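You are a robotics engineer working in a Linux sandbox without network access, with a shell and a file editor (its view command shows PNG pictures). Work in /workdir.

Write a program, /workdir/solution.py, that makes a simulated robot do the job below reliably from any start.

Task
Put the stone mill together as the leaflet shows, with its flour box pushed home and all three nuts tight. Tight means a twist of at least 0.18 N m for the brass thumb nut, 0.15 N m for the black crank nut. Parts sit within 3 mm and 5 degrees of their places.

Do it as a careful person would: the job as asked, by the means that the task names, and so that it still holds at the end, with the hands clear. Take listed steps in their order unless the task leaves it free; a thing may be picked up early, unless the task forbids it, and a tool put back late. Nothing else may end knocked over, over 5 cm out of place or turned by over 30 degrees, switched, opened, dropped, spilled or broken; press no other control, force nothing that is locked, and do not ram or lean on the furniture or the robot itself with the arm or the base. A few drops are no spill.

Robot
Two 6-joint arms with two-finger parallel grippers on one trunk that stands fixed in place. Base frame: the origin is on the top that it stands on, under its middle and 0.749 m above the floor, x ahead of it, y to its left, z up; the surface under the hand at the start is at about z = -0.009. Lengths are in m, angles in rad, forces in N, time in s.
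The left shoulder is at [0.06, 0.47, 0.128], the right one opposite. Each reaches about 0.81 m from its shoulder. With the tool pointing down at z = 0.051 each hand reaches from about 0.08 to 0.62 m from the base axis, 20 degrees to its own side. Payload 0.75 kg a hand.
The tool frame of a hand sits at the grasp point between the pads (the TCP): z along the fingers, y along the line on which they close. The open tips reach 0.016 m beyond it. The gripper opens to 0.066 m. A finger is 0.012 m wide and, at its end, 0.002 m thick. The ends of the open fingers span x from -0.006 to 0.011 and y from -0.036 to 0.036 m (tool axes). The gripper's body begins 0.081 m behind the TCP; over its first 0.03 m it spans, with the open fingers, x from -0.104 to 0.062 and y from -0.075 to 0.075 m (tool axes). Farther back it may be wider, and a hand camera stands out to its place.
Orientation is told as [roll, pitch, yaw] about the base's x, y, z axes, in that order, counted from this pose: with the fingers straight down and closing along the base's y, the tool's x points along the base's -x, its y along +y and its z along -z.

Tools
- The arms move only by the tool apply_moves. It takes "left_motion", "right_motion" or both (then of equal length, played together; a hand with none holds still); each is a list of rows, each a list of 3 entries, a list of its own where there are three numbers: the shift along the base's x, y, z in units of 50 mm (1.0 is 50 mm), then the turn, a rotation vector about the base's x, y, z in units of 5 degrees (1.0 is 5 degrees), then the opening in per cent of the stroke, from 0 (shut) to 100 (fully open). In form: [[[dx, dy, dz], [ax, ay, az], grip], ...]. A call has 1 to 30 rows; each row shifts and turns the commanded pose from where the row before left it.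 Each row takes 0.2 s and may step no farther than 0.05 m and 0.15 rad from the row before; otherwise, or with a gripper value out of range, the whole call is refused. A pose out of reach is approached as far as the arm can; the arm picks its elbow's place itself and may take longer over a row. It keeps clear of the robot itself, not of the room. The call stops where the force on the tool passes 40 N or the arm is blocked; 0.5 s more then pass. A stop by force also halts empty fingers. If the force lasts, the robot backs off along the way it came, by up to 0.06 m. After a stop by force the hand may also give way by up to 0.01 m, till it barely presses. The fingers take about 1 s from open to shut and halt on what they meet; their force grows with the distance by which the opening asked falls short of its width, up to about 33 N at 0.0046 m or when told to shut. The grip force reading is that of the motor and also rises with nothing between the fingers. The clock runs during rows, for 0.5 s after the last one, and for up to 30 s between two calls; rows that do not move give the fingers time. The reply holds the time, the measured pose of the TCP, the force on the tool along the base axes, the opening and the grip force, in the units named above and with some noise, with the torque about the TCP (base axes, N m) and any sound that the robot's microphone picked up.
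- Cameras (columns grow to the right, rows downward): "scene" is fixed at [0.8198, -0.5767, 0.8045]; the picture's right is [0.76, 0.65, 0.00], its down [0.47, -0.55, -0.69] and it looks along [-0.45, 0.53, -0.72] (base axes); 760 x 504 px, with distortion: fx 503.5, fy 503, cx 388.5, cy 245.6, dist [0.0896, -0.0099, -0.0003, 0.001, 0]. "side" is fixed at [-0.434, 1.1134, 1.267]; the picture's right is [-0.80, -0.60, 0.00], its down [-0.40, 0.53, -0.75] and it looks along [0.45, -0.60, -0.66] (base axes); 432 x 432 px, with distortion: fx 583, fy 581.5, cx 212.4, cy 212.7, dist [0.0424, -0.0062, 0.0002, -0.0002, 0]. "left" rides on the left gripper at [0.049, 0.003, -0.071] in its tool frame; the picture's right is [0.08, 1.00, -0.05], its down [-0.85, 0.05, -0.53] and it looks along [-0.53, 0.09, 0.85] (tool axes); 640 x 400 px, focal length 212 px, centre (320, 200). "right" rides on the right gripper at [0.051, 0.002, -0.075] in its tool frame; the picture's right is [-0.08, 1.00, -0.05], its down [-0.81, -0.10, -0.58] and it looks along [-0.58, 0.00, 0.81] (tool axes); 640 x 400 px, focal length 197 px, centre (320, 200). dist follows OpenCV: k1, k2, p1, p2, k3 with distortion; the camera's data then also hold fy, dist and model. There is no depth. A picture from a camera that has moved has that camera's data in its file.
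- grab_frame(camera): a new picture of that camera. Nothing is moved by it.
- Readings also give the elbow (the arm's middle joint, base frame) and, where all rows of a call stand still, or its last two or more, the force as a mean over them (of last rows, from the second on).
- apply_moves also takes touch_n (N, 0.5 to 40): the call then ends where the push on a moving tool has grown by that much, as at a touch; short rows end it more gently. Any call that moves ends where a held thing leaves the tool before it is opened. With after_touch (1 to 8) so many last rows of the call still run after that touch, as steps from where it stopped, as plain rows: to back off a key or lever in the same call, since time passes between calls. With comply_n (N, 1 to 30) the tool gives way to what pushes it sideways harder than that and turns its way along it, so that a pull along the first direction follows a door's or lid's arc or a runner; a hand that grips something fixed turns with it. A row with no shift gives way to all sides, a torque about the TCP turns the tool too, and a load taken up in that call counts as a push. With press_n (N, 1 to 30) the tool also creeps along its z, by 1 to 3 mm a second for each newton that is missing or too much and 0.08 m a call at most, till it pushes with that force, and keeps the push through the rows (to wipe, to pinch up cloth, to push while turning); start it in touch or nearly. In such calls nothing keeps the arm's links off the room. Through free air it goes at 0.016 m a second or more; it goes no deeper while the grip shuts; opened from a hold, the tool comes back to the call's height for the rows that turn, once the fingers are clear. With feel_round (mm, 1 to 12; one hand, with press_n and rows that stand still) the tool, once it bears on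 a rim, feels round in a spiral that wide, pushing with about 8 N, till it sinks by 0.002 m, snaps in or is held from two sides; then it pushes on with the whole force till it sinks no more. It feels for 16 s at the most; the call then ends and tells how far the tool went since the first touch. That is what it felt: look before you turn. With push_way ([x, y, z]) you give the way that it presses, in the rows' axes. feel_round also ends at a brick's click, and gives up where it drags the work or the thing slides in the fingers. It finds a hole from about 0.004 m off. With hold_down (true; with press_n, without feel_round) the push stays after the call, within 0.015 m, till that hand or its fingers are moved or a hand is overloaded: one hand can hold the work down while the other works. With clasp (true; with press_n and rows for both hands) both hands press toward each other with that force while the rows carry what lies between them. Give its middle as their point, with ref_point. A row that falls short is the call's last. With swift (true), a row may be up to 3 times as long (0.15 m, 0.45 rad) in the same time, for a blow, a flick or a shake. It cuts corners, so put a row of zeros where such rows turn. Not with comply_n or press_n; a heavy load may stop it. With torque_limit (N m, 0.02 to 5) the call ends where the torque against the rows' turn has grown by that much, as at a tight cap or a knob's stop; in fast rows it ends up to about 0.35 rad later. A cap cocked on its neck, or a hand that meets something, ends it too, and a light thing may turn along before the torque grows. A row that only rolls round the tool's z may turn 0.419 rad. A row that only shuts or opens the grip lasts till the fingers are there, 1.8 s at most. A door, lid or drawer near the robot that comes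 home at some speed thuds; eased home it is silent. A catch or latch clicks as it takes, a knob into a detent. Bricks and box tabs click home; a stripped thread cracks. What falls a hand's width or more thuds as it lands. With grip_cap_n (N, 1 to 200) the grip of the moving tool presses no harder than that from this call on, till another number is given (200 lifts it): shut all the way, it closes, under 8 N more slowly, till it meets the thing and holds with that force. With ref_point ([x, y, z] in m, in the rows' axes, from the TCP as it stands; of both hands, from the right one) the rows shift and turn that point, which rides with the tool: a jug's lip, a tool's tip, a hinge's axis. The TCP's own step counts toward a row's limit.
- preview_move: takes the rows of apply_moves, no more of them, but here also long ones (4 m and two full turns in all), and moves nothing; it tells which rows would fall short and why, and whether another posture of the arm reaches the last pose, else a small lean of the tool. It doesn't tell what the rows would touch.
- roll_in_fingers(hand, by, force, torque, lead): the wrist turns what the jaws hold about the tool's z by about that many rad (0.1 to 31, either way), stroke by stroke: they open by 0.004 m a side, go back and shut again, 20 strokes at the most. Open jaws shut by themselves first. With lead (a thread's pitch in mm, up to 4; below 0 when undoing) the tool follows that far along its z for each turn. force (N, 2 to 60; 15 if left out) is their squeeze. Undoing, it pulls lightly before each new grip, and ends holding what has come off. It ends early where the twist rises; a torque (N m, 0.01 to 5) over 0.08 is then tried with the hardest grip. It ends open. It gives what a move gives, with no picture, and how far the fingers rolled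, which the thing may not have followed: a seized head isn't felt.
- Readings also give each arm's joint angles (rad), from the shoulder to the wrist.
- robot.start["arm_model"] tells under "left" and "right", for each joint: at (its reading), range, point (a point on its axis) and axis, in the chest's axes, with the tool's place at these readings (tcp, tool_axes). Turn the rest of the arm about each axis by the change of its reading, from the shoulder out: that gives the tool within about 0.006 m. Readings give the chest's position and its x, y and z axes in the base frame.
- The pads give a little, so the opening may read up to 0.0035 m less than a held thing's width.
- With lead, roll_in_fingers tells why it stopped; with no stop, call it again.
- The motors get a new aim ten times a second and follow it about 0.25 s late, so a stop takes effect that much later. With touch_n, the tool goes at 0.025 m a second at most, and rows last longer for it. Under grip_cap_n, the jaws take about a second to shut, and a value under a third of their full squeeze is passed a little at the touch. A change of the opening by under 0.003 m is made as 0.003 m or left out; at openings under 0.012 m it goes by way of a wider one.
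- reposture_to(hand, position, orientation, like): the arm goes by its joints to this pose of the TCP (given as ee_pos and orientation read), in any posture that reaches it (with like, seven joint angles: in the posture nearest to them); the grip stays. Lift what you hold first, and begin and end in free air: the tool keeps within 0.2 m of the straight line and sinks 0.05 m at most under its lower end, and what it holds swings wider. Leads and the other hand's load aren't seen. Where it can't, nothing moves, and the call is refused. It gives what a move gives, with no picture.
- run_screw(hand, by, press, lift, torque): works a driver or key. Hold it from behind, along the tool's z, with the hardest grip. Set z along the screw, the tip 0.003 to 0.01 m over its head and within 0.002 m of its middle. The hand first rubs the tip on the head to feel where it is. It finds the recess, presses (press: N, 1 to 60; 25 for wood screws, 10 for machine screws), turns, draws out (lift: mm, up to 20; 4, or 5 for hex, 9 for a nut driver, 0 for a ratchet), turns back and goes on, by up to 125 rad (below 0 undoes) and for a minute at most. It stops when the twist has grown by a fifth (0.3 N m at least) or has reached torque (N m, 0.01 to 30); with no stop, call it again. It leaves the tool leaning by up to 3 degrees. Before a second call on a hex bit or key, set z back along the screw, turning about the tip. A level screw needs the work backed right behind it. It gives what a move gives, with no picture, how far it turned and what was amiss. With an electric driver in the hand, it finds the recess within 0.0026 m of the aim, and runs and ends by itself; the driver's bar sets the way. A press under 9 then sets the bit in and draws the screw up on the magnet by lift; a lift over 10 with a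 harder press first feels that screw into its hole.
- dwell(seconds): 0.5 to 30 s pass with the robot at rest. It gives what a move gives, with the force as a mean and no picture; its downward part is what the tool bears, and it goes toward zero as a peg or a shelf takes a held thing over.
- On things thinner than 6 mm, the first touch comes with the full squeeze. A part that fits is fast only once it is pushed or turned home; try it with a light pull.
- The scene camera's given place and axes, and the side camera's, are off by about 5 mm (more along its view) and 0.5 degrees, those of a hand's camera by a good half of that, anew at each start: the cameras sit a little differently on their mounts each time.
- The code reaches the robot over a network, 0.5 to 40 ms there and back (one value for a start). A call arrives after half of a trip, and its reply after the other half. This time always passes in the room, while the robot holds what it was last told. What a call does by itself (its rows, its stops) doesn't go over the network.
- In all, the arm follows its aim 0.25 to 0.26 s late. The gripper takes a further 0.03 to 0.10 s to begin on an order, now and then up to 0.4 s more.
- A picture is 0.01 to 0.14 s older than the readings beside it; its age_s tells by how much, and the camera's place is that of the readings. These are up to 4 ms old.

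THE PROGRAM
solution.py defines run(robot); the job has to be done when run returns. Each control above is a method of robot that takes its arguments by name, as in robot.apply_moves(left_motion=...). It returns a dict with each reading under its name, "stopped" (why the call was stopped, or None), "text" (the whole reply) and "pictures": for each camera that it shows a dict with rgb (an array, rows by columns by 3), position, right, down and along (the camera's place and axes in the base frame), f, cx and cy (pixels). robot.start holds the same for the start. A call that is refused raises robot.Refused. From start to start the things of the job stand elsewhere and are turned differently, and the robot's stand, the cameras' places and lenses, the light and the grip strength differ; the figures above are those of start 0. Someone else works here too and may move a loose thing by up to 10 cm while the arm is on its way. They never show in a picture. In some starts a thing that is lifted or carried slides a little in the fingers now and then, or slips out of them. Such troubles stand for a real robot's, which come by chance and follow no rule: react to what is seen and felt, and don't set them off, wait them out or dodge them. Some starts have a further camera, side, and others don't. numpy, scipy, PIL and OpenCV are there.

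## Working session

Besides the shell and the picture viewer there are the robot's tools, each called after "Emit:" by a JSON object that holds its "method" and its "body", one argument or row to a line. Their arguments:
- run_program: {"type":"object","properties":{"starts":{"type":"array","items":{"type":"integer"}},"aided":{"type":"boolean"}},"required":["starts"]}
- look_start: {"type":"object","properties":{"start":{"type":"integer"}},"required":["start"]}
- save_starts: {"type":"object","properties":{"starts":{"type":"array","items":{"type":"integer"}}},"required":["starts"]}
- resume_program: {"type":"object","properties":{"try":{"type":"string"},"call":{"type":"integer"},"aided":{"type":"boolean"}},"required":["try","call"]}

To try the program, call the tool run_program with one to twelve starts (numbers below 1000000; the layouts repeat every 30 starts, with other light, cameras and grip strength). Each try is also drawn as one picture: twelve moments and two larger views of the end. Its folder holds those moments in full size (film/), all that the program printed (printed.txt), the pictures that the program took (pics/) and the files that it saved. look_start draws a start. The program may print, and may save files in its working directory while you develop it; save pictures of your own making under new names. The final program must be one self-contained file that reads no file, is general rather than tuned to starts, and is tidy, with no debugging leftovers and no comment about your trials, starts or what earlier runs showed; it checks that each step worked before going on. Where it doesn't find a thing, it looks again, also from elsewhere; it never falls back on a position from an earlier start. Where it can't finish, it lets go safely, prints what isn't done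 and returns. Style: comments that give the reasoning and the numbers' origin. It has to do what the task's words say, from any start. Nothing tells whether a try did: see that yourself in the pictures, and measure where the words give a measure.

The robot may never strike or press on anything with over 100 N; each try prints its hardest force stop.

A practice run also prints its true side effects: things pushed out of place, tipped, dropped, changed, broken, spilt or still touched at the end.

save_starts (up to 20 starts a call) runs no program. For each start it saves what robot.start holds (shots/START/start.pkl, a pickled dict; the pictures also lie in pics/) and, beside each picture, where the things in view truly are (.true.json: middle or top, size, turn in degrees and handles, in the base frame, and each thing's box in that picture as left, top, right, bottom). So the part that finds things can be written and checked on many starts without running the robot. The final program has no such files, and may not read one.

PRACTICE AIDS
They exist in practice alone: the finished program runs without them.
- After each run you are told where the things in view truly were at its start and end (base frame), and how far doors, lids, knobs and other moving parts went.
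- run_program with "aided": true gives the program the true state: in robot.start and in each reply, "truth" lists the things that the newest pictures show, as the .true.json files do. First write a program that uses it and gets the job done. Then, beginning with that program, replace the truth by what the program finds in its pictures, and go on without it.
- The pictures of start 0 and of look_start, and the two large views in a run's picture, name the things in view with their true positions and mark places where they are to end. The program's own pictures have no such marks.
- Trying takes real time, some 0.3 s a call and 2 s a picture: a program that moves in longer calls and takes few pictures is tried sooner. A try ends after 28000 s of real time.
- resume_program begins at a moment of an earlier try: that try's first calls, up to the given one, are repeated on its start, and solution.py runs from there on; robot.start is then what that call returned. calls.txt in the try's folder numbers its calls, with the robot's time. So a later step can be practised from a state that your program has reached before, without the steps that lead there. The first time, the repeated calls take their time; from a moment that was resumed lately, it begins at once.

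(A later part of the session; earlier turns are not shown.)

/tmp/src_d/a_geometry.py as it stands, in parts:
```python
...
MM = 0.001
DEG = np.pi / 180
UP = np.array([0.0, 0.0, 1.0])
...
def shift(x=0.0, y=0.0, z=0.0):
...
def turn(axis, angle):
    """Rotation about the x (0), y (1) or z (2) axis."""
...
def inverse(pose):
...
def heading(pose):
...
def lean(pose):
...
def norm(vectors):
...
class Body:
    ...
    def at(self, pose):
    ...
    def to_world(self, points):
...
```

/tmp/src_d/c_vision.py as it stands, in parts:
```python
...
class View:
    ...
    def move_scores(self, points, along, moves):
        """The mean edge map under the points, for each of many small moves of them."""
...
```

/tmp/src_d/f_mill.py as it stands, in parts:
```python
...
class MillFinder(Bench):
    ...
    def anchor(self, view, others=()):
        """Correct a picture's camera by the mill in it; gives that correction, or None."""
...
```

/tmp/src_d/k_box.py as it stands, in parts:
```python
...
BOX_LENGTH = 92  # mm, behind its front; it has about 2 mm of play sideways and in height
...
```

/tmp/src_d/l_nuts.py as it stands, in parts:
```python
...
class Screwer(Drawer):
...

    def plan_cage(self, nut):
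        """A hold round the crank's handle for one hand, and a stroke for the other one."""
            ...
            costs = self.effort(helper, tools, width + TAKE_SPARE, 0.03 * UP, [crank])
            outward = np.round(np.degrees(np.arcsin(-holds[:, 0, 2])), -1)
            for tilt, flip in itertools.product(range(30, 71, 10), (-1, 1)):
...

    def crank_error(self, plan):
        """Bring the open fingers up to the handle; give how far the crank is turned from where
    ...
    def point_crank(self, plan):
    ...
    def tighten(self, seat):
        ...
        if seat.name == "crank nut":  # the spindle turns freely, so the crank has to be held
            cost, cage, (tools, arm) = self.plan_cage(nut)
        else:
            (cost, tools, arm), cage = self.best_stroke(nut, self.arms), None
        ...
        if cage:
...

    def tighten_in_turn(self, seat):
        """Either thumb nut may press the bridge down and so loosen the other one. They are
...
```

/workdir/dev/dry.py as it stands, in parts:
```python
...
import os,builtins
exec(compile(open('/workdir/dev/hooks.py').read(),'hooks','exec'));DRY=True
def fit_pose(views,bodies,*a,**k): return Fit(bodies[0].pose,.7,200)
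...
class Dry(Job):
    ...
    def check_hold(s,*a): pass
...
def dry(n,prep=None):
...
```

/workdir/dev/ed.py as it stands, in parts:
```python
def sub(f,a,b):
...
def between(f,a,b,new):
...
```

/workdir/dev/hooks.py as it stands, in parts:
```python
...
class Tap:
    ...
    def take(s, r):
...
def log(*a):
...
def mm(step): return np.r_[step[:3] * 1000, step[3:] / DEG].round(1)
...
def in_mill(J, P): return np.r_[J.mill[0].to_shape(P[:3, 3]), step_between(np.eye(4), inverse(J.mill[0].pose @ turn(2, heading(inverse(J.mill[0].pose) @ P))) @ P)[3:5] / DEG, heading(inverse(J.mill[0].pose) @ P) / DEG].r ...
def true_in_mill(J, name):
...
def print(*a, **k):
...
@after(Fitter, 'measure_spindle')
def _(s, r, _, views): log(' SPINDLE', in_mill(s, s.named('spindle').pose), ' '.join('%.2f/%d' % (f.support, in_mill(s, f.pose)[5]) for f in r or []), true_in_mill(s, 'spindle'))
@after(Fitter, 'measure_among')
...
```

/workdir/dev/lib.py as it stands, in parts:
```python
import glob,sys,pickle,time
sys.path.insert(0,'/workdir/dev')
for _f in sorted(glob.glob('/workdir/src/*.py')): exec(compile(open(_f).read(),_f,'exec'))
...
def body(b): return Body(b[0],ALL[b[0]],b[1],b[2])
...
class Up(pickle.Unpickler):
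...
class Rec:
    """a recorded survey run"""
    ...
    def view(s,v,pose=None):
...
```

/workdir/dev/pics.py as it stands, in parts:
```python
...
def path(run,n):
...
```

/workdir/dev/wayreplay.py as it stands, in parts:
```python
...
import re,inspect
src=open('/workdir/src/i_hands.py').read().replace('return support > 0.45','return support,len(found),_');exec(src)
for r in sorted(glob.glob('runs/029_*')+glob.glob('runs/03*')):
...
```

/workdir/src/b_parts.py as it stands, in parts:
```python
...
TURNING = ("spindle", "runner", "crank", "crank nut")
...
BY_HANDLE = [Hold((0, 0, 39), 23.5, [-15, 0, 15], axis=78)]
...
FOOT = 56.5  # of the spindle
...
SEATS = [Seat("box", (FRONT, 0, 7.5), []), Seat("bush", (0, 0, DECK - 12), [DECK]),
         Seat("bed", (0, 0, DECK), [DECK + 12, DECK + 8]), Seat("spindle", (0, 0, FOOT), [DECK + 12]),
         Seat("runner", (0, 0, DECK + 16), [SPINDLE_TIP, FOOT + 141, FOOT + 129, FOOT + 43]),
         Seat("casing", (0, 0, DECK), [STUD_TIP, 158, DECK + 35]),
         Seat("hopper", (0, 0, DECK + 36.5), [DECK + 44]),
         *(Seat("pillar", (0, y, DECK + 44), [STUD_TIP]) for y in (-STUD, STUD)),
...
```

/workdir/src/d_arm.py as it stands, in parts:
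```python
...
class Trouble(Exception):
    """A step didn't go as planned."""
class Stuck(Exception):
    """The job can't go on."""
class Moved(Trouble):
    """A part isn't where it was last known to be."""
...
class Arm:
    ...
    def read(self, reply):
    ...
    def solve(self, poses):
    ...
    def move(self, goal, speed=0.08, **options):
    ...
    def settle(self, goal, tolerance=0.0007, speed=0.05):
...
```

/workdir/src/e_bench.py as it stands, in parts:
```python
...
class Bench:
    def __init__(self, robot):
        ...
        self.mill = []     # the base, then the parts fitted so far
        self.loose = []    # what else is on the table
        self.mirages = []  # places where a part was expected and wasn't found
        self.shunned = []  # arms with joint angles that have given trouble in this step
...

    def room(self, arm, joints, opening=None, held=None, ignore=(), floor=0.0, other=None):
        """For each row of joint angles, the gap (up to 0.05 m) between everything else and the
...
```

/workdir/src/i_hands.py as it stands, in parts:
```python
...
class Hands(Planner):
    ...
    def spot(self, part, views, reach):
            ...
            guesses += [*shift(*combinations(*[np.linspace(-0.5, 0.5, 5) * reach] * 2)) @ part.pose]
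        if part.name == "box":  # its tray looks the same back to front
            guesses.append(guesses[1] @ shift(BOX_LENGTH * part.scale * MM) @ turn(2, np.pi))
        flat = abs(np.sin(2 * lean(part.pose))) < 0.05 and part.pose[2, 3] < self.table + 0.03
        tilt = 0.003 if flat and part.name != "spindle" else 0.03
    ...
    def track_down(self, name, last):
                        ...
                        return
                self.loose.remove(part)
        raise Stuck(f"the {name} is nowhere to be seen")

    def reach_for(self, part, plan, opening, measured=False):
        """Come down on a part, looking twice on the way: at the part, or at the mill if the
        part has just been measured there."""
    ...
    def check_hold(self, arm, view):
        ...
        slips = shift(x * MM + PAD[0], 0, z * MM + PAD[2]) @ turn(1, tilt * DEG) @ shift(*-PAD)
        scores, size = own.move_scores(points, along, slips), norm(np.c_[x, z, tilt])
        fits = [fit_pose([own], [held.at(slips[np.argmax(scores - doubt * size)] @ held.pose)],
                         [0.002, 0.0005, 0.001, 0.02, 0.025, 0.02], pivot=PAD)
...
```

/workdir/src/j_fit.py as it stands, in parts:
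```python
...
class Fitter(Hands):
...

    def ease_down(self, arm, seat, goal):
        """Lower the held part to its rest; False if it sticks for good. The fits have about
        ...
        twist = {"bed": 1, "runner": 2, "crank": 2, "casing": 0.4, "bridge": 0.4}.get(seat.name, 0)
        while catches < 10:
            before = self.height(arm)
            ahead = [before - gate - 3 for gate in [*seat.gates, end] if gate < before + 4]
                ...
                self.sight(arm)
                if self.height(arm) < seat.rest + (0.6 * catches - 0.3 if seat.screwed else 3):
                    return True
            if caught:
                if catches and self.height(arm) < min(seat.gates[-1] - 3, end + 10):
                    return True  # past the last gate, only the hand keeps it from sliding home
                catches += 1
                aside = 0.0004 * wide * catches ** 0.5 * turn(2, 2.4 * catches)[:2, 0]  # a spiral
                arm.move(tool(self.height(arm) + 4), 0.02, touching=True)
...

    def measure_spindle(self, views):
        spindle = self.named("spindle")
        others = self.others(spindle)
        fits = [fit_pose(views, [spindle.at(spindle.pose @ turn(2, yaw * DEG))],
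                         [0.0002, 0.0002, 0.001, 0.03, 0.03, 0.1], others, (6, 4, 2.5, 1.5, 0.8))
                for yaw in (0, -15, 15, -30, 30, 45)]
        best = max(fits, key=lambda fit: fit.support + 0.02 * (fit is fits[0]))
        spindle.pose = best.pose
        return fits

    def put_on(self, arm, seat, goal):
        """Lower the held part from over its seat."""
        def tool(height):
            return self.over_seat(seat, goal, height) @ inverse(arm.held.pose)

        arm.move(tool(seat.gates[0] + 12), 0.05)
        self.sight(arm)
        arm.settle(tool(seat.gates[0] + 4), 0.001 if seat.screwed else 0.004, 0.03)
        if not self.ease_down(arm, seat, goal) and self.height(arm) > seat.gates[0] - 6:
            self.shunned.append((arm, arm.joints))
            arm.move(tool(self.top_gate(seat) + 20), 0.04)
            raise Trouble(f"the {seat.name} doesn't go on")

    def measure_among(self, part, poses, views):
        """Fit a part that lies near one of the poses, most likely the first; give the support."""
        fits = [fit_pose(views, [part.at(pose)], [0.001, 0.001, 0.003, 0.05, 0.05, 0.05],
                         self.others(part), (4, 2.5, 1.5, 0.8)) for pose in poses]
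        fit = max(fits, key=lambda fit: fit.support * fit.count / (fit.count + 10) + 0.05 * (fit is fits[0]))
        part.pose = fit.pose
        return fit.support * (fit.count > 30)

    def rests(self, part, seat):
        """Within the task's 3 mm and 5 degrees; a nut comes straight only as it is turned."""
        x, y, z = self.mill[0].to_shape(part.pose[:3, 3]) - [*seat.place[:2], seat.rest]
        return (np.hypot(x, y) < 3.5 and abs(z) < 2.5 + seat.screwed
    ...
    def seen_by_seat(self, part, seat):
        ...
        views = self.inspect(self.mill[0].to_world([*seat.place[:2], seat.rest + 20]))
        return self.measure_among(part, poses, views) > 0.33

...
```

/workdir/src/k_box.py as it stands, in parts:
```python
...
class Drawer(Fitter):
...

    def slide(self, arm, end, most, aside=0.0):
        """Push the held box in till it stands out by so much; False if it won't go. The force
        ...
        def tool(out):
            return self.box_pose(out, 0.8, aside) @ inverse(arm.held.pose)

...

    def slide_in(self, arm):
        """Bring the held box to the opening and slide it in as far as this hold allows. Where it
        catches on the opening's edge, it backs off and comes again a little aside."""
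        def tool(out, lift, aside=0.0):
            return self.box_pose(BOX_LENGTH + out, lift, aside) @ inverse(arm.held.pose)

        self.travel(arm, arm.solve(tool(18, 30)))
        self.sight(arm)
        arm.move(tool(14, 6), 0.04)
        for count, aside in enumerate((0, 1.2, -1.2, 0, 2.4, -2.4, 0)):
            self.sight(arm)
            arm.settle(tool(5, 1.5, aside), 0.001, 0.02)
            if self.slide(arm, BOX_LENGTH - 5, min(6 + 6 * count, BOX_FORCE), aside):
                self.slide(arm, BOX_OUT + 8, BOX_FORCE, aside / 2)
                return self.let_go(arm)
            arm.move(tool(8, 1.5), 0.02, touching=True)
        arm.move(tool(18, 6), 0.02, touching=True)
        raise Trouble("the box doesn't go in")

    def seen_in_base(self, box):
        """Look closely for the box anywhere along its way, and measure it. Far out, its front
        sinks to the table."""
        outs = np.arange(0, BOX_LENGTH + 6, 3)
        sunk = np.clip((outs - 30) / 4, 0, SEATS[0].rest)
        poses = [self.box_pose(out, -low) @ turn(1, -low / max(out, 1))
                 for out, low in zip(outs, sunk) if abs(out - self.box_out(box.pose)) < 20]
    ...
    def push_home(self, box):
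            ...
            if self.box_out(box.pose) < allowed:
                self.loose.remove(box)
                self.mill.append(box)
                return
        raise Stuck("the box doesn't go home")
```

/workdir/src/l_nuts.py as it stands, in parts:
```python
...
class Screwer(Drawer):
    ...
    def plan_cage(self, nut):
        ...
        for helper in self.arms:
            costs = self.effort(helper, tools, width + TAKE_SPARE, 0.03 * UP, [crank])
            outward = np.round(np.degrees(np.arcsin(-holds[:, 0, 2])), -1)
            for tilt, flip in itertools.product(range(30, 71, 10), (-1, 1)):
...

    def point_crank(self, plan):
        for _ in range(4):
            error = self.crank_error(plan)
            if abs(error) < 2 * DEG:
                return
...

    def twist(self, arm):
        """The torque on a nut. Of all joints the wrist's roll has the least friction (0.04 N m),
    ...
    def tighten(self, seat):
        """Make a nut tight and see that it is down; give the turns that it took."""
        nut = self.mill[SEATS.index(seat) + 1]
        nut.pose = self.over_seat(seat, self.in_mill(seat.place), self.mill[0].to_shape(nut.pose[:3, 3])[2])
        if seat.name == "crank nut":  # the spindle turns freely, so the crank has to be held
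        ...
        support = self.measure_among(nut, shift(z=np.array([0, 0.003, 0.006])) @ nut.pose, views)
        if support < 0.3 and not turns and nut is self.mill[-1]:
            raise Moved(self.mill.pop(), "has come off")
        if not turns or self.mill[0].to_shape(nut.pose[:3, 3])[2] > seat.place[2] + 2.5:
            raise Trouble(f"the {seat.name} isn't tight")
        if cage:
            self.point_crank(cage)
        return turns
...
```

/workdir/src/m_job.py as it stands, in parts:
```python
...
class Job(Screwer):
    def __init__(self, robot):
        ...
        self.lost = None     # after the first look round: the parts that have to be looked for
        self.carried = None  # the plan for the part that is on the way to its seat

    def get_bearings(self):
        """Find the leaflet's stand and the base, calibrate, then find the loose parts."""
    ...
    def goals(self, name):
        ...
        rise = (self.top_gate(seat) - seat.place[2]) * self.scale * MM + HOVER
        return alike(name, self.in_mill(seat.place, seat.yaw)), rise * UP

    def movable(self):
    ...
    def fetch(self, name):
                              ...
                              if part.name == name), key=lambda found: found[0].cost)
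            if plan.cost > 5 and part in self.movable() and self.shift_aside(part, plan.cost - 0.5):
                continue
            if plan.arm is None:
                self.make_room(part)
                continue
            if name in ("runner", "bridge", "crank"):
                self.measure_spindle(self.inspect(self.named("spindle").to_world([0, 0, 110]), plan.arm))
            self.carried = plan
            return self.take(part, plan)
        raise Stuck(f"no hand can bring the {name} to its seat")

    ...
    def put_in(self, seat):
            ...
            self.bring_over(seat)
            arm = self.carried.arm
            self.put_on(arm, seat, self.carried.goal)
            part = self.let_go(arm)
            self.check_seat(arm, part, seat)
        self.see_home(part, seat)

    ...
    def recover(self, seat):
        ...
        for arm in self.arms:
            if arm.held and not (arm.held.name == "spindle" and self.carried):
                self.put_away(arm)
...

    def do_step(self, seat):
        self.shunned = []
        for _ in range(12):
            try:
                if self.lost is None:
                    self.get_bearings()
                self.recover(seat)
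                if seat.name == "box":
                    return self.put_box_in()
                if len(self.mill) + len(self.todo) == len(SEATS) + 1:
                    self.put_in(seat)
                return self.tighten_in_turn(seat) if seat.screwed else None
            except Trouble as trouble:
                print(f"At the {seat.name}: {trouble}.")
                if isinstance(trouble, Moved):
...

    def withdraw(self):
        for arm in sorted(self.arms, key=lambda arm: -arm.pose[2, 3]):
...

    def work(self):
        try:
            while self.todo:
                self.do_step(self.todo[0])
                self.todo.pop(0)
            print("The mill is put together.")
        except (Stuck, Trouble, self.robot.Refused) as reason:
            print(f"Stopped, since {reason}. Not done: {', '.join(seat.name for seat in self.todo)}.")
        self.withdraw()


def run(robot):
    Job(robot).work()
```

View /workdir/view/a.png

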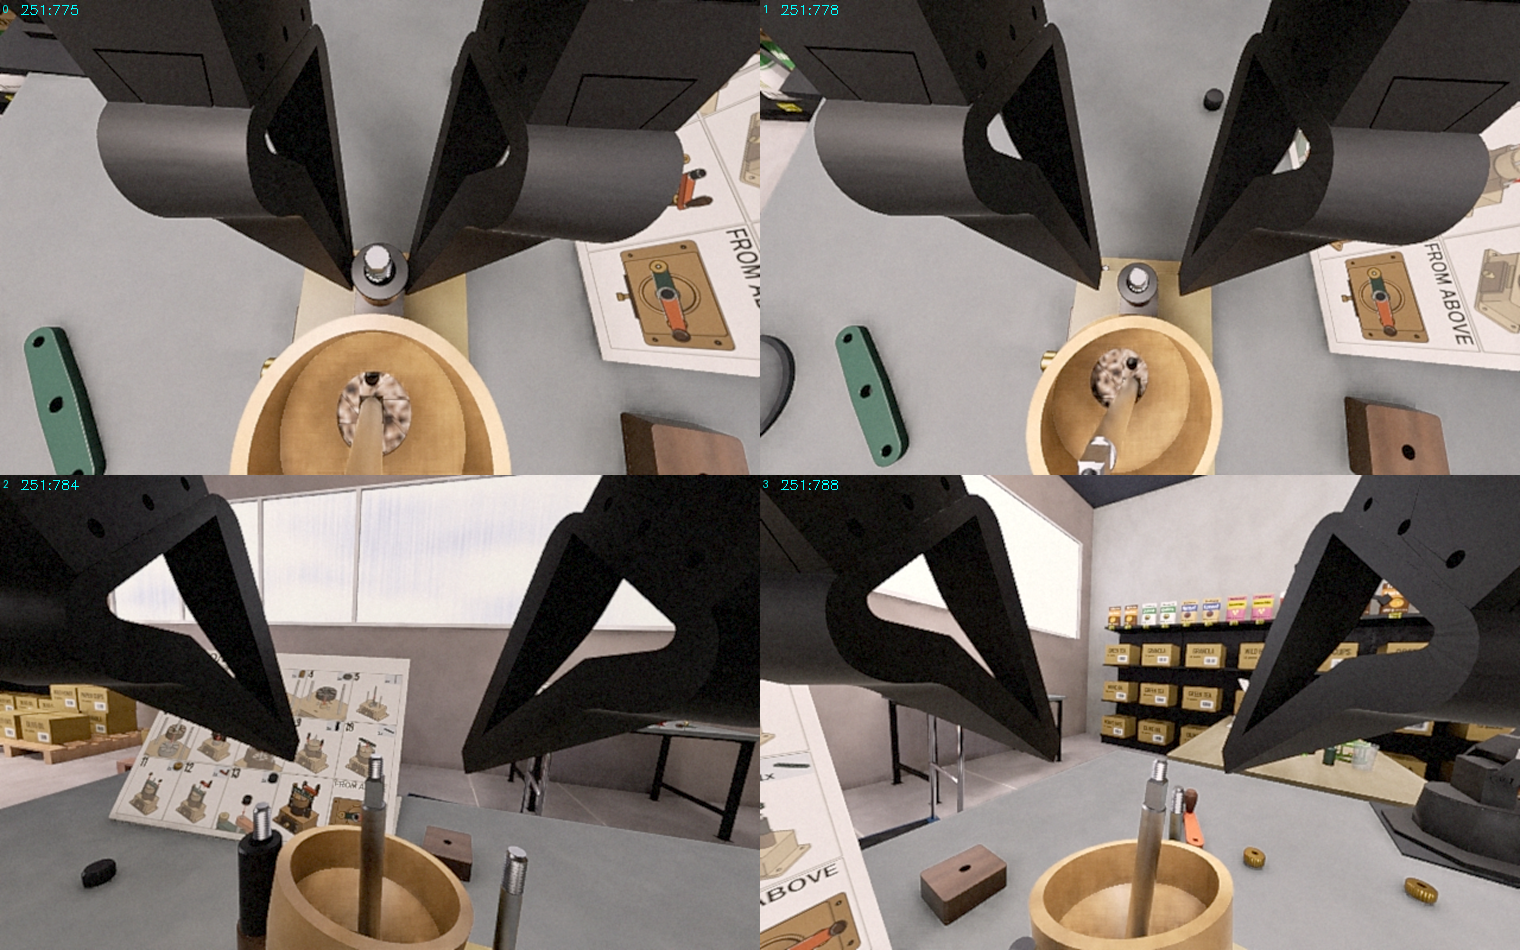

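```bash
cd /workdir && rm -rf /tmp/src_e && cp -r src /tmp/src_e && cat > /tmp/e1.py <<'EOF'
import sys; sys.path.insert(0,'/workdir/dev')
from ed import *
# A, B
sub('src/i_hands.py','''        if part.name == "box":  # its tray looks the same back to front
            guesses.append(guesses[1] @ shift(BOX_LENGTH * part.scale * MM) @ turn(2, np.pi))
''','')
sub('src/i_hands.py','''        scores, size = own.move_scores(points, along, slips), norm(np.c_[x, z, tilt])
''','''        scores = np.hstack([own.move_scores(points, along, few) for few in np.array_split(slips, 20)])
        size = norm(np.c_[x, z, tilt])
''')
# C
sub('src/k_box.py','''    def slide(self, arm, end, most, aside=0.0):''','''    def slide(self, arm, end, most, lift=0.0, aside=0.0):''')
sub('src/k_box.py','''self.box_pose(out, 0.8, aside)''','''self.box_pose(out, lift + 0.8, aside)''')
between('src/k_box.py','''    def slide_in(self, arm):''','''    def seen_in_base''','''    def slide_in(self, arm):
        """Bring the held box to the opening and slide it in as far as this hold allows. Where it
        catches, it backs off and comes again a little aside. How far it got tells what is amiss
        with its height: the sill stands out by 5.7 mm and the lintel by 2.7 mm."""
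        def tool(out, higher):
            return self.box_pose(BOX_LENGTH + out, lift + higher, aside) @ inverse(arm.held.pose)

        lift = aside = 0.0
        self.travel(arm, arm.solve(tool(18, 30)))
        self.sight(arm)
        arm.move(tool(14, 6), 0.04)
        for count, aside in enumerate((0, 1.2, -1.2, 0, 2.4, -2.4, 0)):
            self.sight(arm)
            arm.settle(tool(5, 1.5), 0.001, 0.02)
            if self.slide(arm, BOX_LENGTH - 5, min(6 + 6 * count, BOX_FORCE), lift, aside):
                self.slide(arm, BOX_OUT + 8, BOX_FORCE, lift / 2, aside / 2)
                return self.let_go(arm)
            short = self.box_out(arm.pose @ arm.held.pose) - BOX_LENGTH
            lift += 1.5 if short > 3.5 else -1.2 if short > 0.5 else 0
            arm.move(tool(8, 1.5), 0.02, touching=True)
        arm.move(tool(18, 6), 0.02, touching=True)
        self.shunned.append((arm, arm.joints))
        raise Trouble("the box doesn't go in")

''')
sub('src/k_box.py','''                self.loose.remove(box)
                self.mill.append(box)
                return
''','''                return self.count_in(box, SEATS[0])
''')
# bench
sub('src/e_bench.py','''        self.loose = []    # what else is on the table
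''','''        self.seated = {}   # those parts by their seats
        self.todo = list(SEATS)
        self.loose = []    # what else is on the table
''')
sub('src/e_bench.py','''    def room(self, arm, joints''','''    def count_in(self, part, seat):
        self.loose.remove(part)
        self.mill.append(part)
        self.seated[seat] = part

    def count_out(self, seat):
        """Put a seat back on the list; gives the part that was in it."""
        self.todo = [other for other in SEATS if other is seat or other in self.todo]
        self.mill.remove(self.seated[seat])
        return self.seated.pop(seat)

    def room(self, arm, joints''')
# fit
sub('src/j_fit.py','''    def ease_down(self, arm, seat, goal):''','''    def astray(self, arm, seat, goal):
        """How far the held part's foot is beside its way down, in mm."""
        wanted = self.over_seat(seat, goal, self.height(arm))
        return norm((arm.pose @ arm.held.pose - wanted)[:2, 3]) / MM

    def is_down(self, arm, seat, goal, catches):
        """Whether the held part can be let go. A nut stays on its thread only if it is within
        2.5 mm of it; what is measured alike time after time may be the measure's own error."""
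        if not seat.screwed:
            return self.height(arm) < seat.rest + 3
        return (self.height(arm) < seat.rest - 0.3 + 0.6 * catches
                and self.astray(arm, seat, goal) < 2.5 + 0.2 * catches
                and lean(arm.pose @ arm.held.pose) < 6 * DEG)

    def ease_down(self, arm, seat, goal):''')
sub('src/j_fit.py','''        while catches < 10:
''','''        while catches < 10 and self.astray(arm, seat, goal) < 8:
''')
sub('src/j_fit.py','''                if self.height(arm) < seat.rest + (0.6 * catches - 0.3 if seat.screwed else 3):
                    return True
''','''                if self.is_down(arm, seat, goal, catches):
                    return True
                caught |= seat.screwed
''')
sub('src/j_fit.py','''if catches and self.height(arm) < min(seat.gates[-1] - 3, end + 10):
''','''if catches and not seat.screwed and self.height(arm) < min(seat.gates[-1] - 3, end + 10):
''')
sub('src/j_fit.py','0.0004 * wide * catches ** 0.5 *','0.0004 * wide * catches ** 0.65 *')
between('src/j_fit.py','''    def put_on(self, arm, seat, goal):''','''    def measure_among''','''    def put_on(self, arm, seat, goal):
        """Lower the held part from over its seat and let it go there."""
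        def tool(height):
            return self.over_seat(seat, goal, height) @ inverse(arm.held.pose)

        arm.move(tool(seat.gates[0] + 12), 0.05)
        self.sight(arm)
        arm.settle(tool(seat.gates[0] + 4), 0.001 if seat.screwed else 0.004, 0.03)
        return self.leave_in(arm, seat, goal)

    def leave_in(self, arm, seat, goal):
        """Ease the held part down and let it go. One that sticks is let go only where it is
        threaded on, so that it can't fall off; else it is lifted away."""
        if not self.ease_down(arm, seat, goal) and (self.height(arm) > seat.gates[0] - 6 or seat.screwed
                                                    or self.astray(arm, seat, goal) > 6):
            self.shunned.append((arm, arm.joints))
            clear = self.over_seat(seat, goal, self.top_gate(seat) + 20)
            arm.move(clear @ inverse(arm.held.pose), 0.04, touching=True)
            raise Trouble(f"the {seat.name} doesn't go on")
        part = self.let_go(arm)
        self.check_seat(arm, part, seat)
        return part

''')
sub('src/j_fit.py','poses, views) > 0.33','poses, views) > 0.41')
sub('src/j_fit.py','''                self.loose.remove(part)
                free = seat.name in ("hopper", *TURNING) or seat.screwed
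                self.mill.append(part if free else part.at(goal))
                return
''','''                if seat.name not in ("hopper", *TURNING) and not seat.screwed:
                    part.pose = goal  # its seat leaves it less play than the pictures err by
                return self.count_in(part, seat)
''')
sub('src/j_fit.py','''            self.ease_down(arm, seat, goal)
            part = self.let_go(arm)
            self.check_seat(arm, part, seat)
''','''            part = self.leave_in(arm, seat, goal)
''')
EOF
python /tmp/e1.py && cat > dev/auditstat.py <<'EOF'
# support of fitted parts in logged pictures near the mill, and of parts not yet fitted
exec(open('/workdir/dev/lib.py').read())
import collections
res=collections.defaultdict(list)
for r in sys.argv[1:]:
    r='runs/'+r
    V,M=pickle.load(open(r+'/log.pkl','rb'))
    J=Job.__new__(Job);J.__dict__.update(Up(open(sorted(glob.glob(r+'/state_*.pkl'),key=lambda f:int(f.split('_')[-1][:-4]))[0],'rb')).load())
    R=Rec.__new__(Rec);R.r=r;R.J=J;last=None
    for v in V:
        held=v['held'][v['side']]
        if len(v['mill'])<3 or not held: last=None if not held else last; continue
        J.loose=[body(b) for b in v['loose']];J.mill=[body(b) for b in v['mill']]
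        h=body(held);h=h.at(v['tool']@h.pose)
        if norm((h.pose-J.mill[0].pose)[:2,3])>.07: last=None;continue
        if last==h.name: continue
        last=h.name
        w=R.view(v);ok=J.anchor(w,[h]) is not None
        for p in J.mill[2:][-3:]:
            if 'nut' in p.name: continue
            f=fit_pose([w],[p],[.001,.001,.002,.03,.03,.05],[h,*J.others(p)],(4,2.5,1.5,.8))
            res[h.name,p.name].append((round(f.support,2),f.count,r[-3:],v['n'],ok))
for k,L in res.items():
    print(k,'n',sorted(x[1] for x in L)[::max(len(L)//5,1)],'worst',sorted(x for x in L if x[1]>30)[:4])
EOF
(python dev/auditstat.py 031_start251 031_start259 031_start240 031_start262 029_start180 029_start181 > /tmp/a1.txt 2>&1 &
python dev/auditstat.py 029_start182 029_start183 029_start185 029_start188 029_start190 029_start197 029_start199 > /tmp/a2.txt 2>&1; wait); cat /tmp/a1.txt /tmp/a2.txt | sed 's/np.float64//g; s/, True//g' | cut -c1-200
```

```text
('bed', 'bush') n [0, 0, 0, 0, 139, 163] worst [((0.77), 139, '259', 463), ((0.83), 163, '240', 376)]
('spindle', 'bush') n [0, 34, 55, 71, 102] worst [((0.62), 71, '181', 351), ((0.62), 102, '262', 438), ((0.73), 55, '251', 565), ((0.75), 34, '240', 407)]
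('spindle', 'bed') n [28, 37, 45, 212, 230] worst [((0.5), 37, '240', 407), ((0.64), 45, '251', 565), ((0.73), 212, '181', 351), ((0.73), 230, '262', 438)]
('runner', 'bush') n [0, 0, 0, 0, 0, 0, 15] worst []
('runner', 'bed') n [10, 12, 12, 14, 15, 17, 27] worst []
('runner', 'spindle') n [0, 0, 0, 19, 30, 63, 184] worst [((0.68), 184, '181', 399), ((0.69), 63, '262', 484)]
('casing', 'bed') n [0, 0, 0, 7, 70] worst [((0.66), 70, '251', 657)]
('casing', 'spindle') n [37, 44, 84, 100, 103] worst [((0.38), 103, '240', 536), ((0.43), 84, '259', 799), ((0.6), 44, '181', 440), ((0.6), 100, '262', 529)]
('casing', 'runner') n [0, 96, 102, 125, 143] worst [((0.4), 102, '259', 799), ((0.54), 96, '240', 536), ((0.6), 143, '251', 657), ((0.66), 125, '262', 529)]
('hopper', 'spindle') n [0, 25, 66, 133, 138] worst [((0.62), 133, '181', 481), ((0.62), 138, '262', 574), ((0.63), 66, '240', 573)]
('hopper', 'runner') n [0, 92, 118, 149, 159] worst [((0.72), 118, '251', 695), ((0.82), 159, '240', 573), ((0.84), 149, '181', 481), ((0.86), 92, '262', 574)]
('hopper', 'casing') n [36, 234, 250, 274, 307] worst [((0.71), 274, '251', 695), ((0.81), 307, '181', 481), ((0.84), 250, '240', 573), ((0.86), 36, '259', 846)]
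('pillar', 'runner') n [0, 22, 26, 28, 30, 32] worst [((0.57), 32, '251', 724)]
('pillar', 'casing') n [7, 13, 18, 26, 29, 39] worst [((0.48), 55, '259', 1134), ((0.61), 31, '251', 762), ((0.77), 39, '181', 510)]
('pillar', 'hopper') n [120, 156, 254, 369, 416, 479] worst [((0.54), 257, '259', 943), ((0.64), 254, '259', 990), ((0.67), 144, '259', 1134), ((0.68), 439, '240', 633)]
('pillar', 'pillar') n [0, 47, 52, 54, 67, 78] worst [((0.71), 47, '259', 1134), ((0.72), 52, '259', 990), ((0.73), 54, '181', 546), ((0.75), 67, '262', 639)]
('bridge', 'hopper') n [11, 44, 118, 163, 214, 301, 312] worst [((0.27), 301, '251', 1246), ((0.27), 328, '251', 1154), ((0.4), 189, '251', 1124), ((0.43), 214, '251', 806)]
('bridge', 'pillar') n [0, 0, 0, 0, 0, 7] worst [((0.09), 106, '251', 1246)]
('thumb nut', 'pillar') n [0, 0, 0, 0, 13, 36] worst [((0.53), 36, '251', 1533), ((0.74), 38, '262', 720)]
('thumb nut', 'bridge') n [118, 143, 151, 156, 171, 209] worst [((0.57), 143, '251', 1533), ((0.63), 151, '262', 720), ((0.68), 118, '181', 633), ((0.69), 144, '240', 920)]
('crank', 'bridge') n [0, 33, 59, 73] worst [((0.76), 33, '240', 1078), ((0.8), 73, '262', 1026), ((0.85), 59, '181', 967)]
('crank nut', 'crank') n [185, 279, 374, 458] worst [((0.78), 185, '251', 1733), ((0.78), 458, '240', 1109), ((0.84), 279, '262', 1056), ((0.86), 374, '181', 997)]
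('bed', 'bush') n [0, 0, 0, 0, 0, 0, 148] worst [((0.82), 148, '199', 354)]
('spindle', 'bush') n [0, 78, 83, 85, 93, 98, 98] worst [((0.5), 78, '197', 356), ((0.51), 98, '190', 407), ((0.53), 98, '199', 387), ((0.54), 83, '182', 437)]
('spindle', 'bed') n [23, 103, 129, 165, 166, 179, 206] worst [((0.63), 165, '190', 407), ((0.72), 166, '188', 374), ((0.73), 103, '197', 356), ((0.76), 129, '199', 387)]
('runner', 'bush') n [0, 0, 0, 0, 9, 16, 18] worst []
('runner', 'bed') n [0, 0, 0, 12, 14, 25, 35] worst [((0.58), 35, '183', 427)]
('runner', 'spindle') n [18, 29, 42, 168, 169, 172, 188] worst [((0.65), 172, '185', 402, False), ((0.66), 42, '183', 427), ((0.67), 188, '199', 436), ((0.68), 169, '197', 395)]
('casing', 'bed') n [0, 11, 35, 37, 42, 44, 65] worst [((0.35), 44, '188', 465), ((0.54), 35, '190', 519), ((0.58), 37, '197', 449), ((0.64), 65, '182', 527)]
('casing', 'spindle') n [6, 26, 30, 36, 84, 89, 92] worst [((0.44), 84, '199', 474), ((0.62), 89, '183', 483), ((0.68), 92, '182', 527), ((0.77), 36, '197', 449)]
('casing', 'runner') n [89, 94, 100, 101, 110, 126, 131] worst [((0.33), 100, '188', 465), ((0.56), 131, '197', 449), ((0.6), 101, '190', 519), ((0.61), 94, '199', 474)]
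('hopper', 'spindle') n [84, 108, 111, 111, 124, 132, 158] worst [((0.6), 111, '188', 505), ((0.61), 84, '197', 487), ((0.64), 108, '190', 559), ((0.65), 158, '183', 523)]
('hopper', 'runner') n [46, 74, 121, 121, 129, 137, 162] worst [((0.82), 162, '188', 505), ((0.83), 129, '182', 568), ((0.83), 137, '190', 559), ((0.87), 74, '199', 515)]
('hopper', 'casing') n [178, 211, 242, 243, 251, 267, 339] worst [((0.79), 339, '188', 505), ((0.81), 178, '197', 487), ((0.84), 267, '190', 559), ((0.87), 211, '199', 515)]
('pillar', 'runner') n [0, 0, 0, 0, 0, 24, 34] worst [((0.68), 34, '183', 550)]
('pillar', 'casing') n [12, 15, 21, 31, 48, 164, 211] worst [((0.56), 153, '188', 579), ((0.62), 177, '197', 544), ((0.67), 222, '199', 588), ((0.73), 164, '185', 554)]
('pillar', 'hopper') n [121, 221, 253, 313, 318, 331, 435] worst [((0.54), 331, '188', 535), ((0.61), 121, '199', 544), ((0.62), 230, '188', 579), ((0.65), 330, '197', 513)]
('pillar', 'pillar') n [0, 0, 0, 8, 11, 67, 72] worst [((0.77), 72, '190', 617), ((0.78), 67, '182', 630)]
('bridge', 'hopper') n [29, 34, 53, 80, 163, 254, 380] worst [((0.47), 53, '188', 628), ((0.54), 34, '197', 588), ((0.54), 80, '183', 667), ((0.71), 163, '182', 675)]
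('bridge', 'pillar') n [0, 0, 0, 0, 0, 0, 0] worst [((0.67), 51, '182', 675)]
('thumb nut', 'pillar') n [0, 0, 0, 17, 33, 53] worst [((0.73), 42, '183', 827), ((0.76), 53, '185', 828), ((0.78), 33, '199', 873), ((0.79), 47, '199', 717)]
('thumb nut', 'bridge') n [114, 121, 144, 159, 188, 197, 211] worst [((0.66), 145, '183', 827), ((0.68), 159, '197', 624), ((0.7), 138, '199', 873), ((0.7), 160, '185', 643)]
('crank', 'bridge') n [0, 6, 11, 23, 24, 38] worst [((0.8), 38, '183', 1007)]
('crank nut', 'crank') n [24, 134, 152, 201, 306, 487] worst [((0.73), 134, '188', 927), ((0.79), 152, '185', 1005), ((0.79), 306, '197', 866), ((0.82), 487, '183', 1037)]
```

```bash
cd /workdir && for r in runs/0{29,30,31}_*; do awk -v r=$r '/=====/{s=$4 $5} /anchor None/{a[s]++} /anchor \[/{n++} END {printf "%s n=%d:", substr(r,15), n; for (k in a) printf " %s %d", k, a[k]; print ""}' $r/out.log; done | grep -v ":$"; cat > /tmp/e2.py <<'EOF'
import sys; sys.path.insert(0,'/workdir/dev')
from ed import *
sub('src/j_fit.py','''    def measure_spindle(self, views):
        spindle = self.named("spindle")
        others = self.others(spindle)
''','''    def check_mill(self, views, carried=()):
        """The last two parts lie loose on the mill: where they should show, they have to."""
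        for seat, part in list(self.seated.items())[:-3:-1]:
            if seat.gates and not seat.screwed:
                fit = fit_pose(views, [part], [0.001, 0.001, 0.002, 0.03, 0.03, 0.05],
                               [*carried, *self.others(part)], (4, 2.5, 1.5, 0.8))
                if fit.count > 40 and fit.support < 0.25:
                    raise Moved(self.count_out(seat), "has left its seat")

    def measure_spindle(self, arm):
        """Find how it leans and how its squares are turned."""
        spindle = self.named("spindle")
        views, others = self.inspect(spindle.to_world([0, 0, 100]), arm), self.others(spindle)
''')
sub('src/j_fit.py','''        best = max(fits, key=lambda fit: fit.support + 0.02 * (fit is fits[0]))
        spindle.pose = best.pose
        return fits
''','''        spindle.pose = max(fits, key=lambda fit: fit.support + 0.02 * (fit is fits[0])).pose
        self.check_mill(views)
''')
sub('src/m_job.py','''        self.todo = list(SEATS)
''','')
sub('src/m_job.py','''        return alike(name, self.in_mill(seat.place, seat.yaw)), rise * UP
''','''        goals = alike(name, self.in_mill(seat.place, seat.yaw))
        if name in ("runner", "crank") and seat is self.todo[0]:
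            # They go on as the spindle's square stands; near the diagonal, either way will do.
            goals = np.array([self.over_seat(seat, goal @ turn(2, bias), seat.place[2])
                              for goal in goals for bias in (-15 * DEG, 15 * DEG)])
        return goals, rise * UP
''')
sub('src/m_job.py','''        self.carried = None
        for _ in range(6):
''','''        self.carried, unmeasured = None, name in ("runner", "bridge", "crank")
        for _ in range(7):
''')
sub('src/m_job.py','''            if plan.cost > 5 and part in self.movable() and self.shift_aside(part, plan.cost - 0.5):
                continue
            if plan.arm is None:
                self.make_room(part)
                continue
            if name in ("runner", "bridge", "crank"):
                self.measure_spindle(self.inspect(self.named("spindle").to_world([0, 0, 110]), plan.arm))
            self.carried = plan
            return self.take(part, plan)
''','''            if unmeasured:
                self.measure_spindle(plan.arm)
                unmeasured = False
            elif plan.cost > 5 and part in self.movable() and self.shift_aside(part, plan.cost - 0.5):
                continue
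            elif plan.arm is None:
                self.make_room(part)
            else:
                self.carried = plan
                return self.take(part, plan)
''')
sub('src/m_job.py','''            self.sight(arm)
            if not turned():
''','''            self.check_mill([self.sight(arm)], [arm.held.at(arm.pose @ arm.held.pose)])
            if not turned():
''')
sub('src/m_job.py','''            arm = self.carried.arm
            self.put_on(arm, seat, self.carried.goal)
            part = self.let_go(arm)
            self.check_seat(arm, part, seat)
''','''            part = self.put_on(self.carried.arm, seat, self.carried.goal)
''')
sub('src/m_job.py','''not (arm.held.name == "spindle" and self.carried):''','''not (arm.held.name == seat.name == "spindle" and self.carried):''')
between('src/m_job.py','''    def do_step(self, seat):''','''    def withdraw''','''    def do_step(self, seat):
        if self.lost is None:
            self.get_bearings()
        self.recover(seat)
        if seat.name == "box":
            self.put_box_in()
        elif seat not in self.seated:
            self.put_in(seat)
        if seat.screwed:
            self.tighten_in_turn(seat)
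        elif seat.name == "crank":
            self.bring_crank_round()

''')
between('src/m_job.py','''    def work(self):''','''def run(robot)''','''    def work(self):
        failures = collections.Counter()
        try:
            while self.todo:
                seat = self.todo[0]
                try:
                    self.do_step(seat)
                    self.todo.remove(seat)
                    self.shunned = []
                except Trouble as trouble:
                    print(f"At the {seat.name}: {trouble}.")
                    if isinstance(trouble, Moved):
                        self.miss(trouble.part)
                    failures[seat] += 1
                    if failures[seat] == 12:
                        raise Stuck(f"the {seat.name} has failed twelve times") from trouble
            print("The mill is put together.")
        except (Stuck, self.robot.Refused) as reason:
            left = ", ".join(seat.name for seat in self.todo)
            print(f"Stopped, since {reason}. Not done: {left}.")
        self.withdraw()


''')
# nuts
sub('src/l_nuts.py','''        nut = self.mill[SEATS.index(seat) + 1]
''','''        nut = self.seated[seat]
''')
sub('src/l_nuts.py','''        if support < 0.3 and not turns and nut is self.mill[-1]:
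            raise Moved(self.mill.pop(), "has come off")
''','''        if support < 0.35 and not turns:
            raise Moved(self.count_out(seat), "has come off")
''')
sub('src/l_nuts.py','''    def twist(self, arm):''','''    def bring_crank_round(self):
        """A crank that had to go on askew is turned before its nut balances on the spindle."""
        crank, level = self.named("crank"), self.in_mill(SEATS[-2].place, SEATS[-2].yaw)
        if abs(heading(inverse(level) @ crank.pose)) > 8 * DEG:
            plan = self.plan(crank, level[None], 0.03 * UP, holds=BY_HANDLE)
            if plan.arm:
                self.point_crank(plan, 5 * DEG)

    def twist(self, arm):''')
sub('src/l_nuts.py','''    def point_crank(self, plan):
        for _ in range(4):
            error = self.crank_error(plan)
            if abs(error) < 2 * DEG:''','''    def point_crank(self, plan, allowed):
        for _ in range(4):
            error = self.crank_error(plan)
            if abs(error) < allowed:''')
sub('src/l_nuts.py','self.point_crank(cage)','self.point_crank(cage, 2 * DEG)')
sub('src/l_nuts.py','''            costs = self.effort(helper, tools, width + TAKE_SPARE, 0.03 * UP, [crank])
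''','''            costs = self.effort(helper, np.array([tools, crank.pose @ holds]), width + TAKE_SPARE,
                                0.03 * UP, [crank]).max(0)
''')
# hooks
sub('dev/hooks.py','''def _(s, r, _, views): log(' SPINDLE', in_mill(s, s.named('spindle').pose), ' '.join('%.2f/%d' % (f.support, in_mill(s, f.pose)[5]) for f in r or []), true_in_mill(s, 'spindle'))''','''def _(s, r, _, arm): log(' SPINDLE', in_mill(s, s.named('spindle').pose), true_in_mill(s, 'spindle'))''')
EOF
python /tmp/e2.py; sed -n 1,32p src/a_geometry.py; cat dev/dry.py | cut -c1-240; cat dev/par.sh
```

```text
182 n=76: runner 2
185 n=78: runner 2
200 n=13: box 1
231 n=4: box 1
232 n=38: box 1
251 n=169: box 1 bridge 12
252 n=1: box 1
255 n=1: box 2
259 n=139: bridge 1
import contextlib
import functools
import itertools

import cv2
import numpy as np
from scipy import ndimage
from scipy.optimize import least_squares, linear_sum_assignment
from scipy.sparse.csgraph import dijkstra
from scipy.spatial.transform import Rotation

MM = 0.001
DEG = np.pi / 180
UP = np.array([0.0, 0.0, 1.0])


# ======================================================================================
# Poses (4 x 4 matrices) and solids
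# ======================================================================================

def make_pose(axes, origin):
    """This and the next four also work on stacks of poses."""
    pose = np.zeros(np.broadcast_shapes(np.shape(axes)[:-2], np.shape(origin)[:-1]) + (4, 4))
    pose[..., :3, :3], pose[..., :3, 3], pose[..., 3, 3] = axes, origin, 1
    return pose


def shift(x=0.0, y=0.0, z=0.0):
    return make_pose(np.eye(3), np.stack(np.broadcast_arrays(x, y, z), -1))


def turn(axis, angle):
# whole flow on a kinematic stand-in with perfect vision
exec(open('/workdir/dev/lib.py').read());exec(open('/workdir/dev/mock.py').read().replace('from lib import *','').replace('__main__','x'))
import os,builtins
exec(compile(open('/workdir/dev/hooks.py').read(),'hooks','exec'));DRY=True
def fit_pose(views,bodies,*a,**k): return Fit(bodies[0].pose,.7,200)
def search(views,body,poses,*a,**k): return [(.7,p) for p in poses]
Arm.leads=lambda s,j:np.zeros((2,6))
class M2(Mock):
    def apply_moves(s,**k):
        r=Mock.apply_moves(s,**k);s.t=s.rows*.2+s.calls*.7
        for a in s.J.arms:
            if a.side+'_motion' in k and a.grip==0: s.r[a.side+'_grip_width']=r[a.side+'_grip_width']=max(s.w-.0013,0)
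        return dict(r,t=s.t)
class Dry(Job):
    def route(s,arm,E,w,c):
        t=time.time();r=Job.route(s,arm,E,w,c)
        if r is None or time.time()-t>2: s.o.append('!%s%.0fs'%('none'*(r is None),time.time()-t))
        return r
    def reach_for(s,part,plan,*o): s.robot.r.w=plan.width;s.o.append('%s%s%.1f/%d'%('['*bool(norm(plan.goal[:2,3]-s.mill[0].pose[:2,3])>.1),part.name[:3]+'N'*('nut' in part.name)+plan.arm.side[0].upper(),plan.cost,tilt_of(plan.grasp))) if p
    def turned_to_holes(s,stone,*a): return stone
    def check_hold(s,*a): pass
    def lifts_off(s,a): return False
    def look_for(s,part,seat): s.loose.append(part)
    def look(s,arm): return View(s.robot.start['pictures'][arm.side])
    def twist(s,arm): return .4
    def screw(s,arm,T,*a): s.o.append('<%s a%d t%d>'%(arm.side[0],7.5*len(T)-7,180-lean(T[0])/DEG+.5));return Job.screw(s,arm,T,*a)
def dry(n,prep=None):
    os.makedirs(f'/tmp/dry/{n}',exist_ok=True);os.chdir(f'/tmp/dry/{n}');R=M2(n);t=time.time()
    def main(tap):
        L=layout(Job,n);J=R.J=Dry(tap);J.o=[];J.lost=[]
        for k in('scale','loose','table','mill'):setattr(J,k,getattr(L,k))
        for a in J.arms:J.park(a)
        prep and prep(J)
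        J.work()
    globals()['_print']=lambda *a,**k: builtins.print(*a,**k) if k else R.J.o.append('\n     '+' '.join(a)) if 'together' not in a[0] else 0
    dev_run(R,main);builtins.print(n,'%.0fs sim %.0f'%(time.time()-t,R.t),*R.J.o,flush=True)
if __name__=='__main__':
    for n in map(int,sys.argv[1:]): dry(n)
#!/bin/bash
# par.sh script args... : split args over two processes
s=$1; shift; L=("$@"); h=$(( (${#L[@]}+1)/2 )); export OMP_NUM_THREADS=1 OPENBLAS_NUM_THREADS=1
python $s ${L[@]:0:$h} > /tmp/par_a.txt 2>&1 & python $s ${L[@]:$h} > /tmp/par_b.txt 2>&1; wait; cat /tmp/par_a.txt /tmp/par_b.txt
```

```bash
cd /workdir && cat > /tmp/e3.py <<'EOF'
import sys; sys.path.insert(0,'/workdir/dev')
from ed import *
sub('src/a_geometry.py','import contextlib\n','import collections\nimport contextlib\n')
between('src/l_nuts.py','''    def plan_cage(self, nut):''','''            outward = ''','''    def plan_cage(self, nut, level):
        """A hold for one hand that leads the crank's handle to a level pose and keeps it there,
        and a stroke for the other hand."""
        crank, options = self.named("crank"), []
        holds, (width, *_), _ = grasps(crank, BY_HANDLE)
        ends = level @ turn(2, np.array([heading(inverse(level) @ crank.pose), 0]))
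        starts, tools = shift(z=-0.003) @ ends[:, None] @ holds
        for helper in self.arms:
            costs = self.effort(helper, np.array([starts, tools]), width + TAKE_SPARE, 0.03 * UP,
                                [crank]).max(0)
''')
sub('src/l_nuts.py','''            cost, cage, (tools, arm) = self.plan_cage(nut)
''','''            for yaw in SEATS[-2].yaw, heading(inverse(self.mill[0].pose) @ self.named("crank").pose):
                cost, cage, (tools, arm) = self.plan_cage(nut, self.in_mill(SEATS[-2].place, yaw))
                if np.isfinite(cost):
                    break
''')
sub('src/l_nuts.py','''            if plan.arm:
                self.point_crank(plan, 5 * DEG)
''','''            if plan.arm:
                with contextlib.suppress(Trouble):  # there is another chance as the nut is turned
                    self.point_crank(plan, 5 * DEG)
''')
sub('dev/dry.py','''    def check_hold(s,*a): pass
''','''    def check_hold(s,*a): pass
    def measure_spindle(s,arm):
        if s.todo[0].name=='runner': s.named('spindle').pose=s.in_mill((0,0,FOOT),float(os.environ.get('ASKEW',0))*DEG)
        Job.measure_spindle(s,arm)
    def cage(s,plan,a,b): s.o.append('cage%s%d>%d'%(plan.arm.side[0],a/DEG,heading(inverse(s.mill[0].pose)@plan.goal)/DEG));Job.cage(s,plan,a,b)
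''')
EOF
python /tmp/e3.py && ASKEW=-40 timeout 560 dev/par.sh dev/dry.py 0 19 17 20 11 4
```

```text
0 131s sim 1652 [thuNL3.5/0 [boxL4.6/-40 !7s [busR5.0/-10 bedR4.7/40 runL6.0/40 <r a113 t30> [thuNR3.7/0 <l a293 t0> <r a113 t30> [craR4.2/0 cager-40>-90 cager-40>-90 
     At the crank nut: the right arm doesn't reach there. cager-40>-90 
     At the crank nut: the right arm doesn't reach there. cager-40>-90 
     At the crank nut: the right arm doesn't reach there. cager-40>-90 
     At the crank nut: the right arm doesn't reach there. cager-40>-90 
     At the crank nut: the right arm doesn't reach there. cager-40>-90 
     At the crank nut: the right arm doesn't reach there. cager-40>-90 
     At the crank nut: the right arm doesn't reach there. cager-40>-90 
     At the crank nut: the right arm doesn't reach there. cager-40>-90 
     At the crank nut: the right arm doesn't reach there. cager-40>-90 
     At the crank nut: the right arm doesn't reach there. cager-40>-90 
     At the crank nut: the right arm doesn't reach there. cager-40>-90 
     At the crank nut: the right arm doesn't reach there. 
     Stopped, since the crank nut has failed twelve times. Not done: crank nut.
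19 64s sim 1759 [casL3.4/0 [busL6.0/30 busL4.8/-10 bedR5.4/40 !4s runL6.1/40 casL4.6/30 pilL4.5/40 <r a120 t30> <l a300 t0> <r a135 t30> cager-39>-90 cager0>-90 <l a105 t30>
17 120s sim 1645 [bedL3.6/0 [boxL3.9/40 !2s !22s !3s runL5.8/50 <l a293 t0> <l a270 t10> <l a293 t0> !5s !8s cagel-40>-90 !2s cager0>-90 <l a240 t10>
20 78s sim 1685 [runL2.8/0 [busL4.4/40 !5s runL4.6/40 !2s !3s <l a285 t0> <l a285 t0> <l a285 t10> cagel-39>-90 cagel0>-90 <r a60 t40>
11 118s sim 1618 [runL4.2/0 [boxR3.8/-10 [busL4.5/-20 !7s runL5.6/40 !5s <l a113 t20> [thuNR3.8/10 <l a285 t0> <l a128 t20> cager-40>-90 cager-40>-90 
     At the crank nut: the right arm doesn't reach there. cager-40>-90 
     At the crank nut: the right arm doesn't reach there. cager-40>-90 
     At the crank nut: the right arm doesn't reach there. cager-40>-90 
     At the crank nut: the right arm doesn't reach there. cager-40>-90 
     At the crank nut: the right arm doesn't reach there. cager-40>-90 
     At the crank nut: the right arm doesn't reach there. cager-40>-90 
     At the crank nut: the right arm doesn't reach there. cager-40>-90 
     At the crank nut: the right arm doesn't reach there. cager-40>-90 
     At the crank nut: the right arm doesn't reach there. cager-40>-90 
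     At the crank nut: the right arm doesn't reach there. cager-40>-90 
     At the crank nut: the right arm doesn't reach there. cager-40>-90 
     At the crank nut: the right arm doesn't reach there. 
     Stopped, since the crank nut has failed twelve times. Not done: crank nut.
4 71s sim 1605 [bedR4.9/0 runL5.2/40 !2s !3s <l a293 t0> [thuNR3.5/-10 <l a285 t0> <l a293 t0> craR4.6/40 cagel-40>-90 cager0>-90 <l a233 t10>
```

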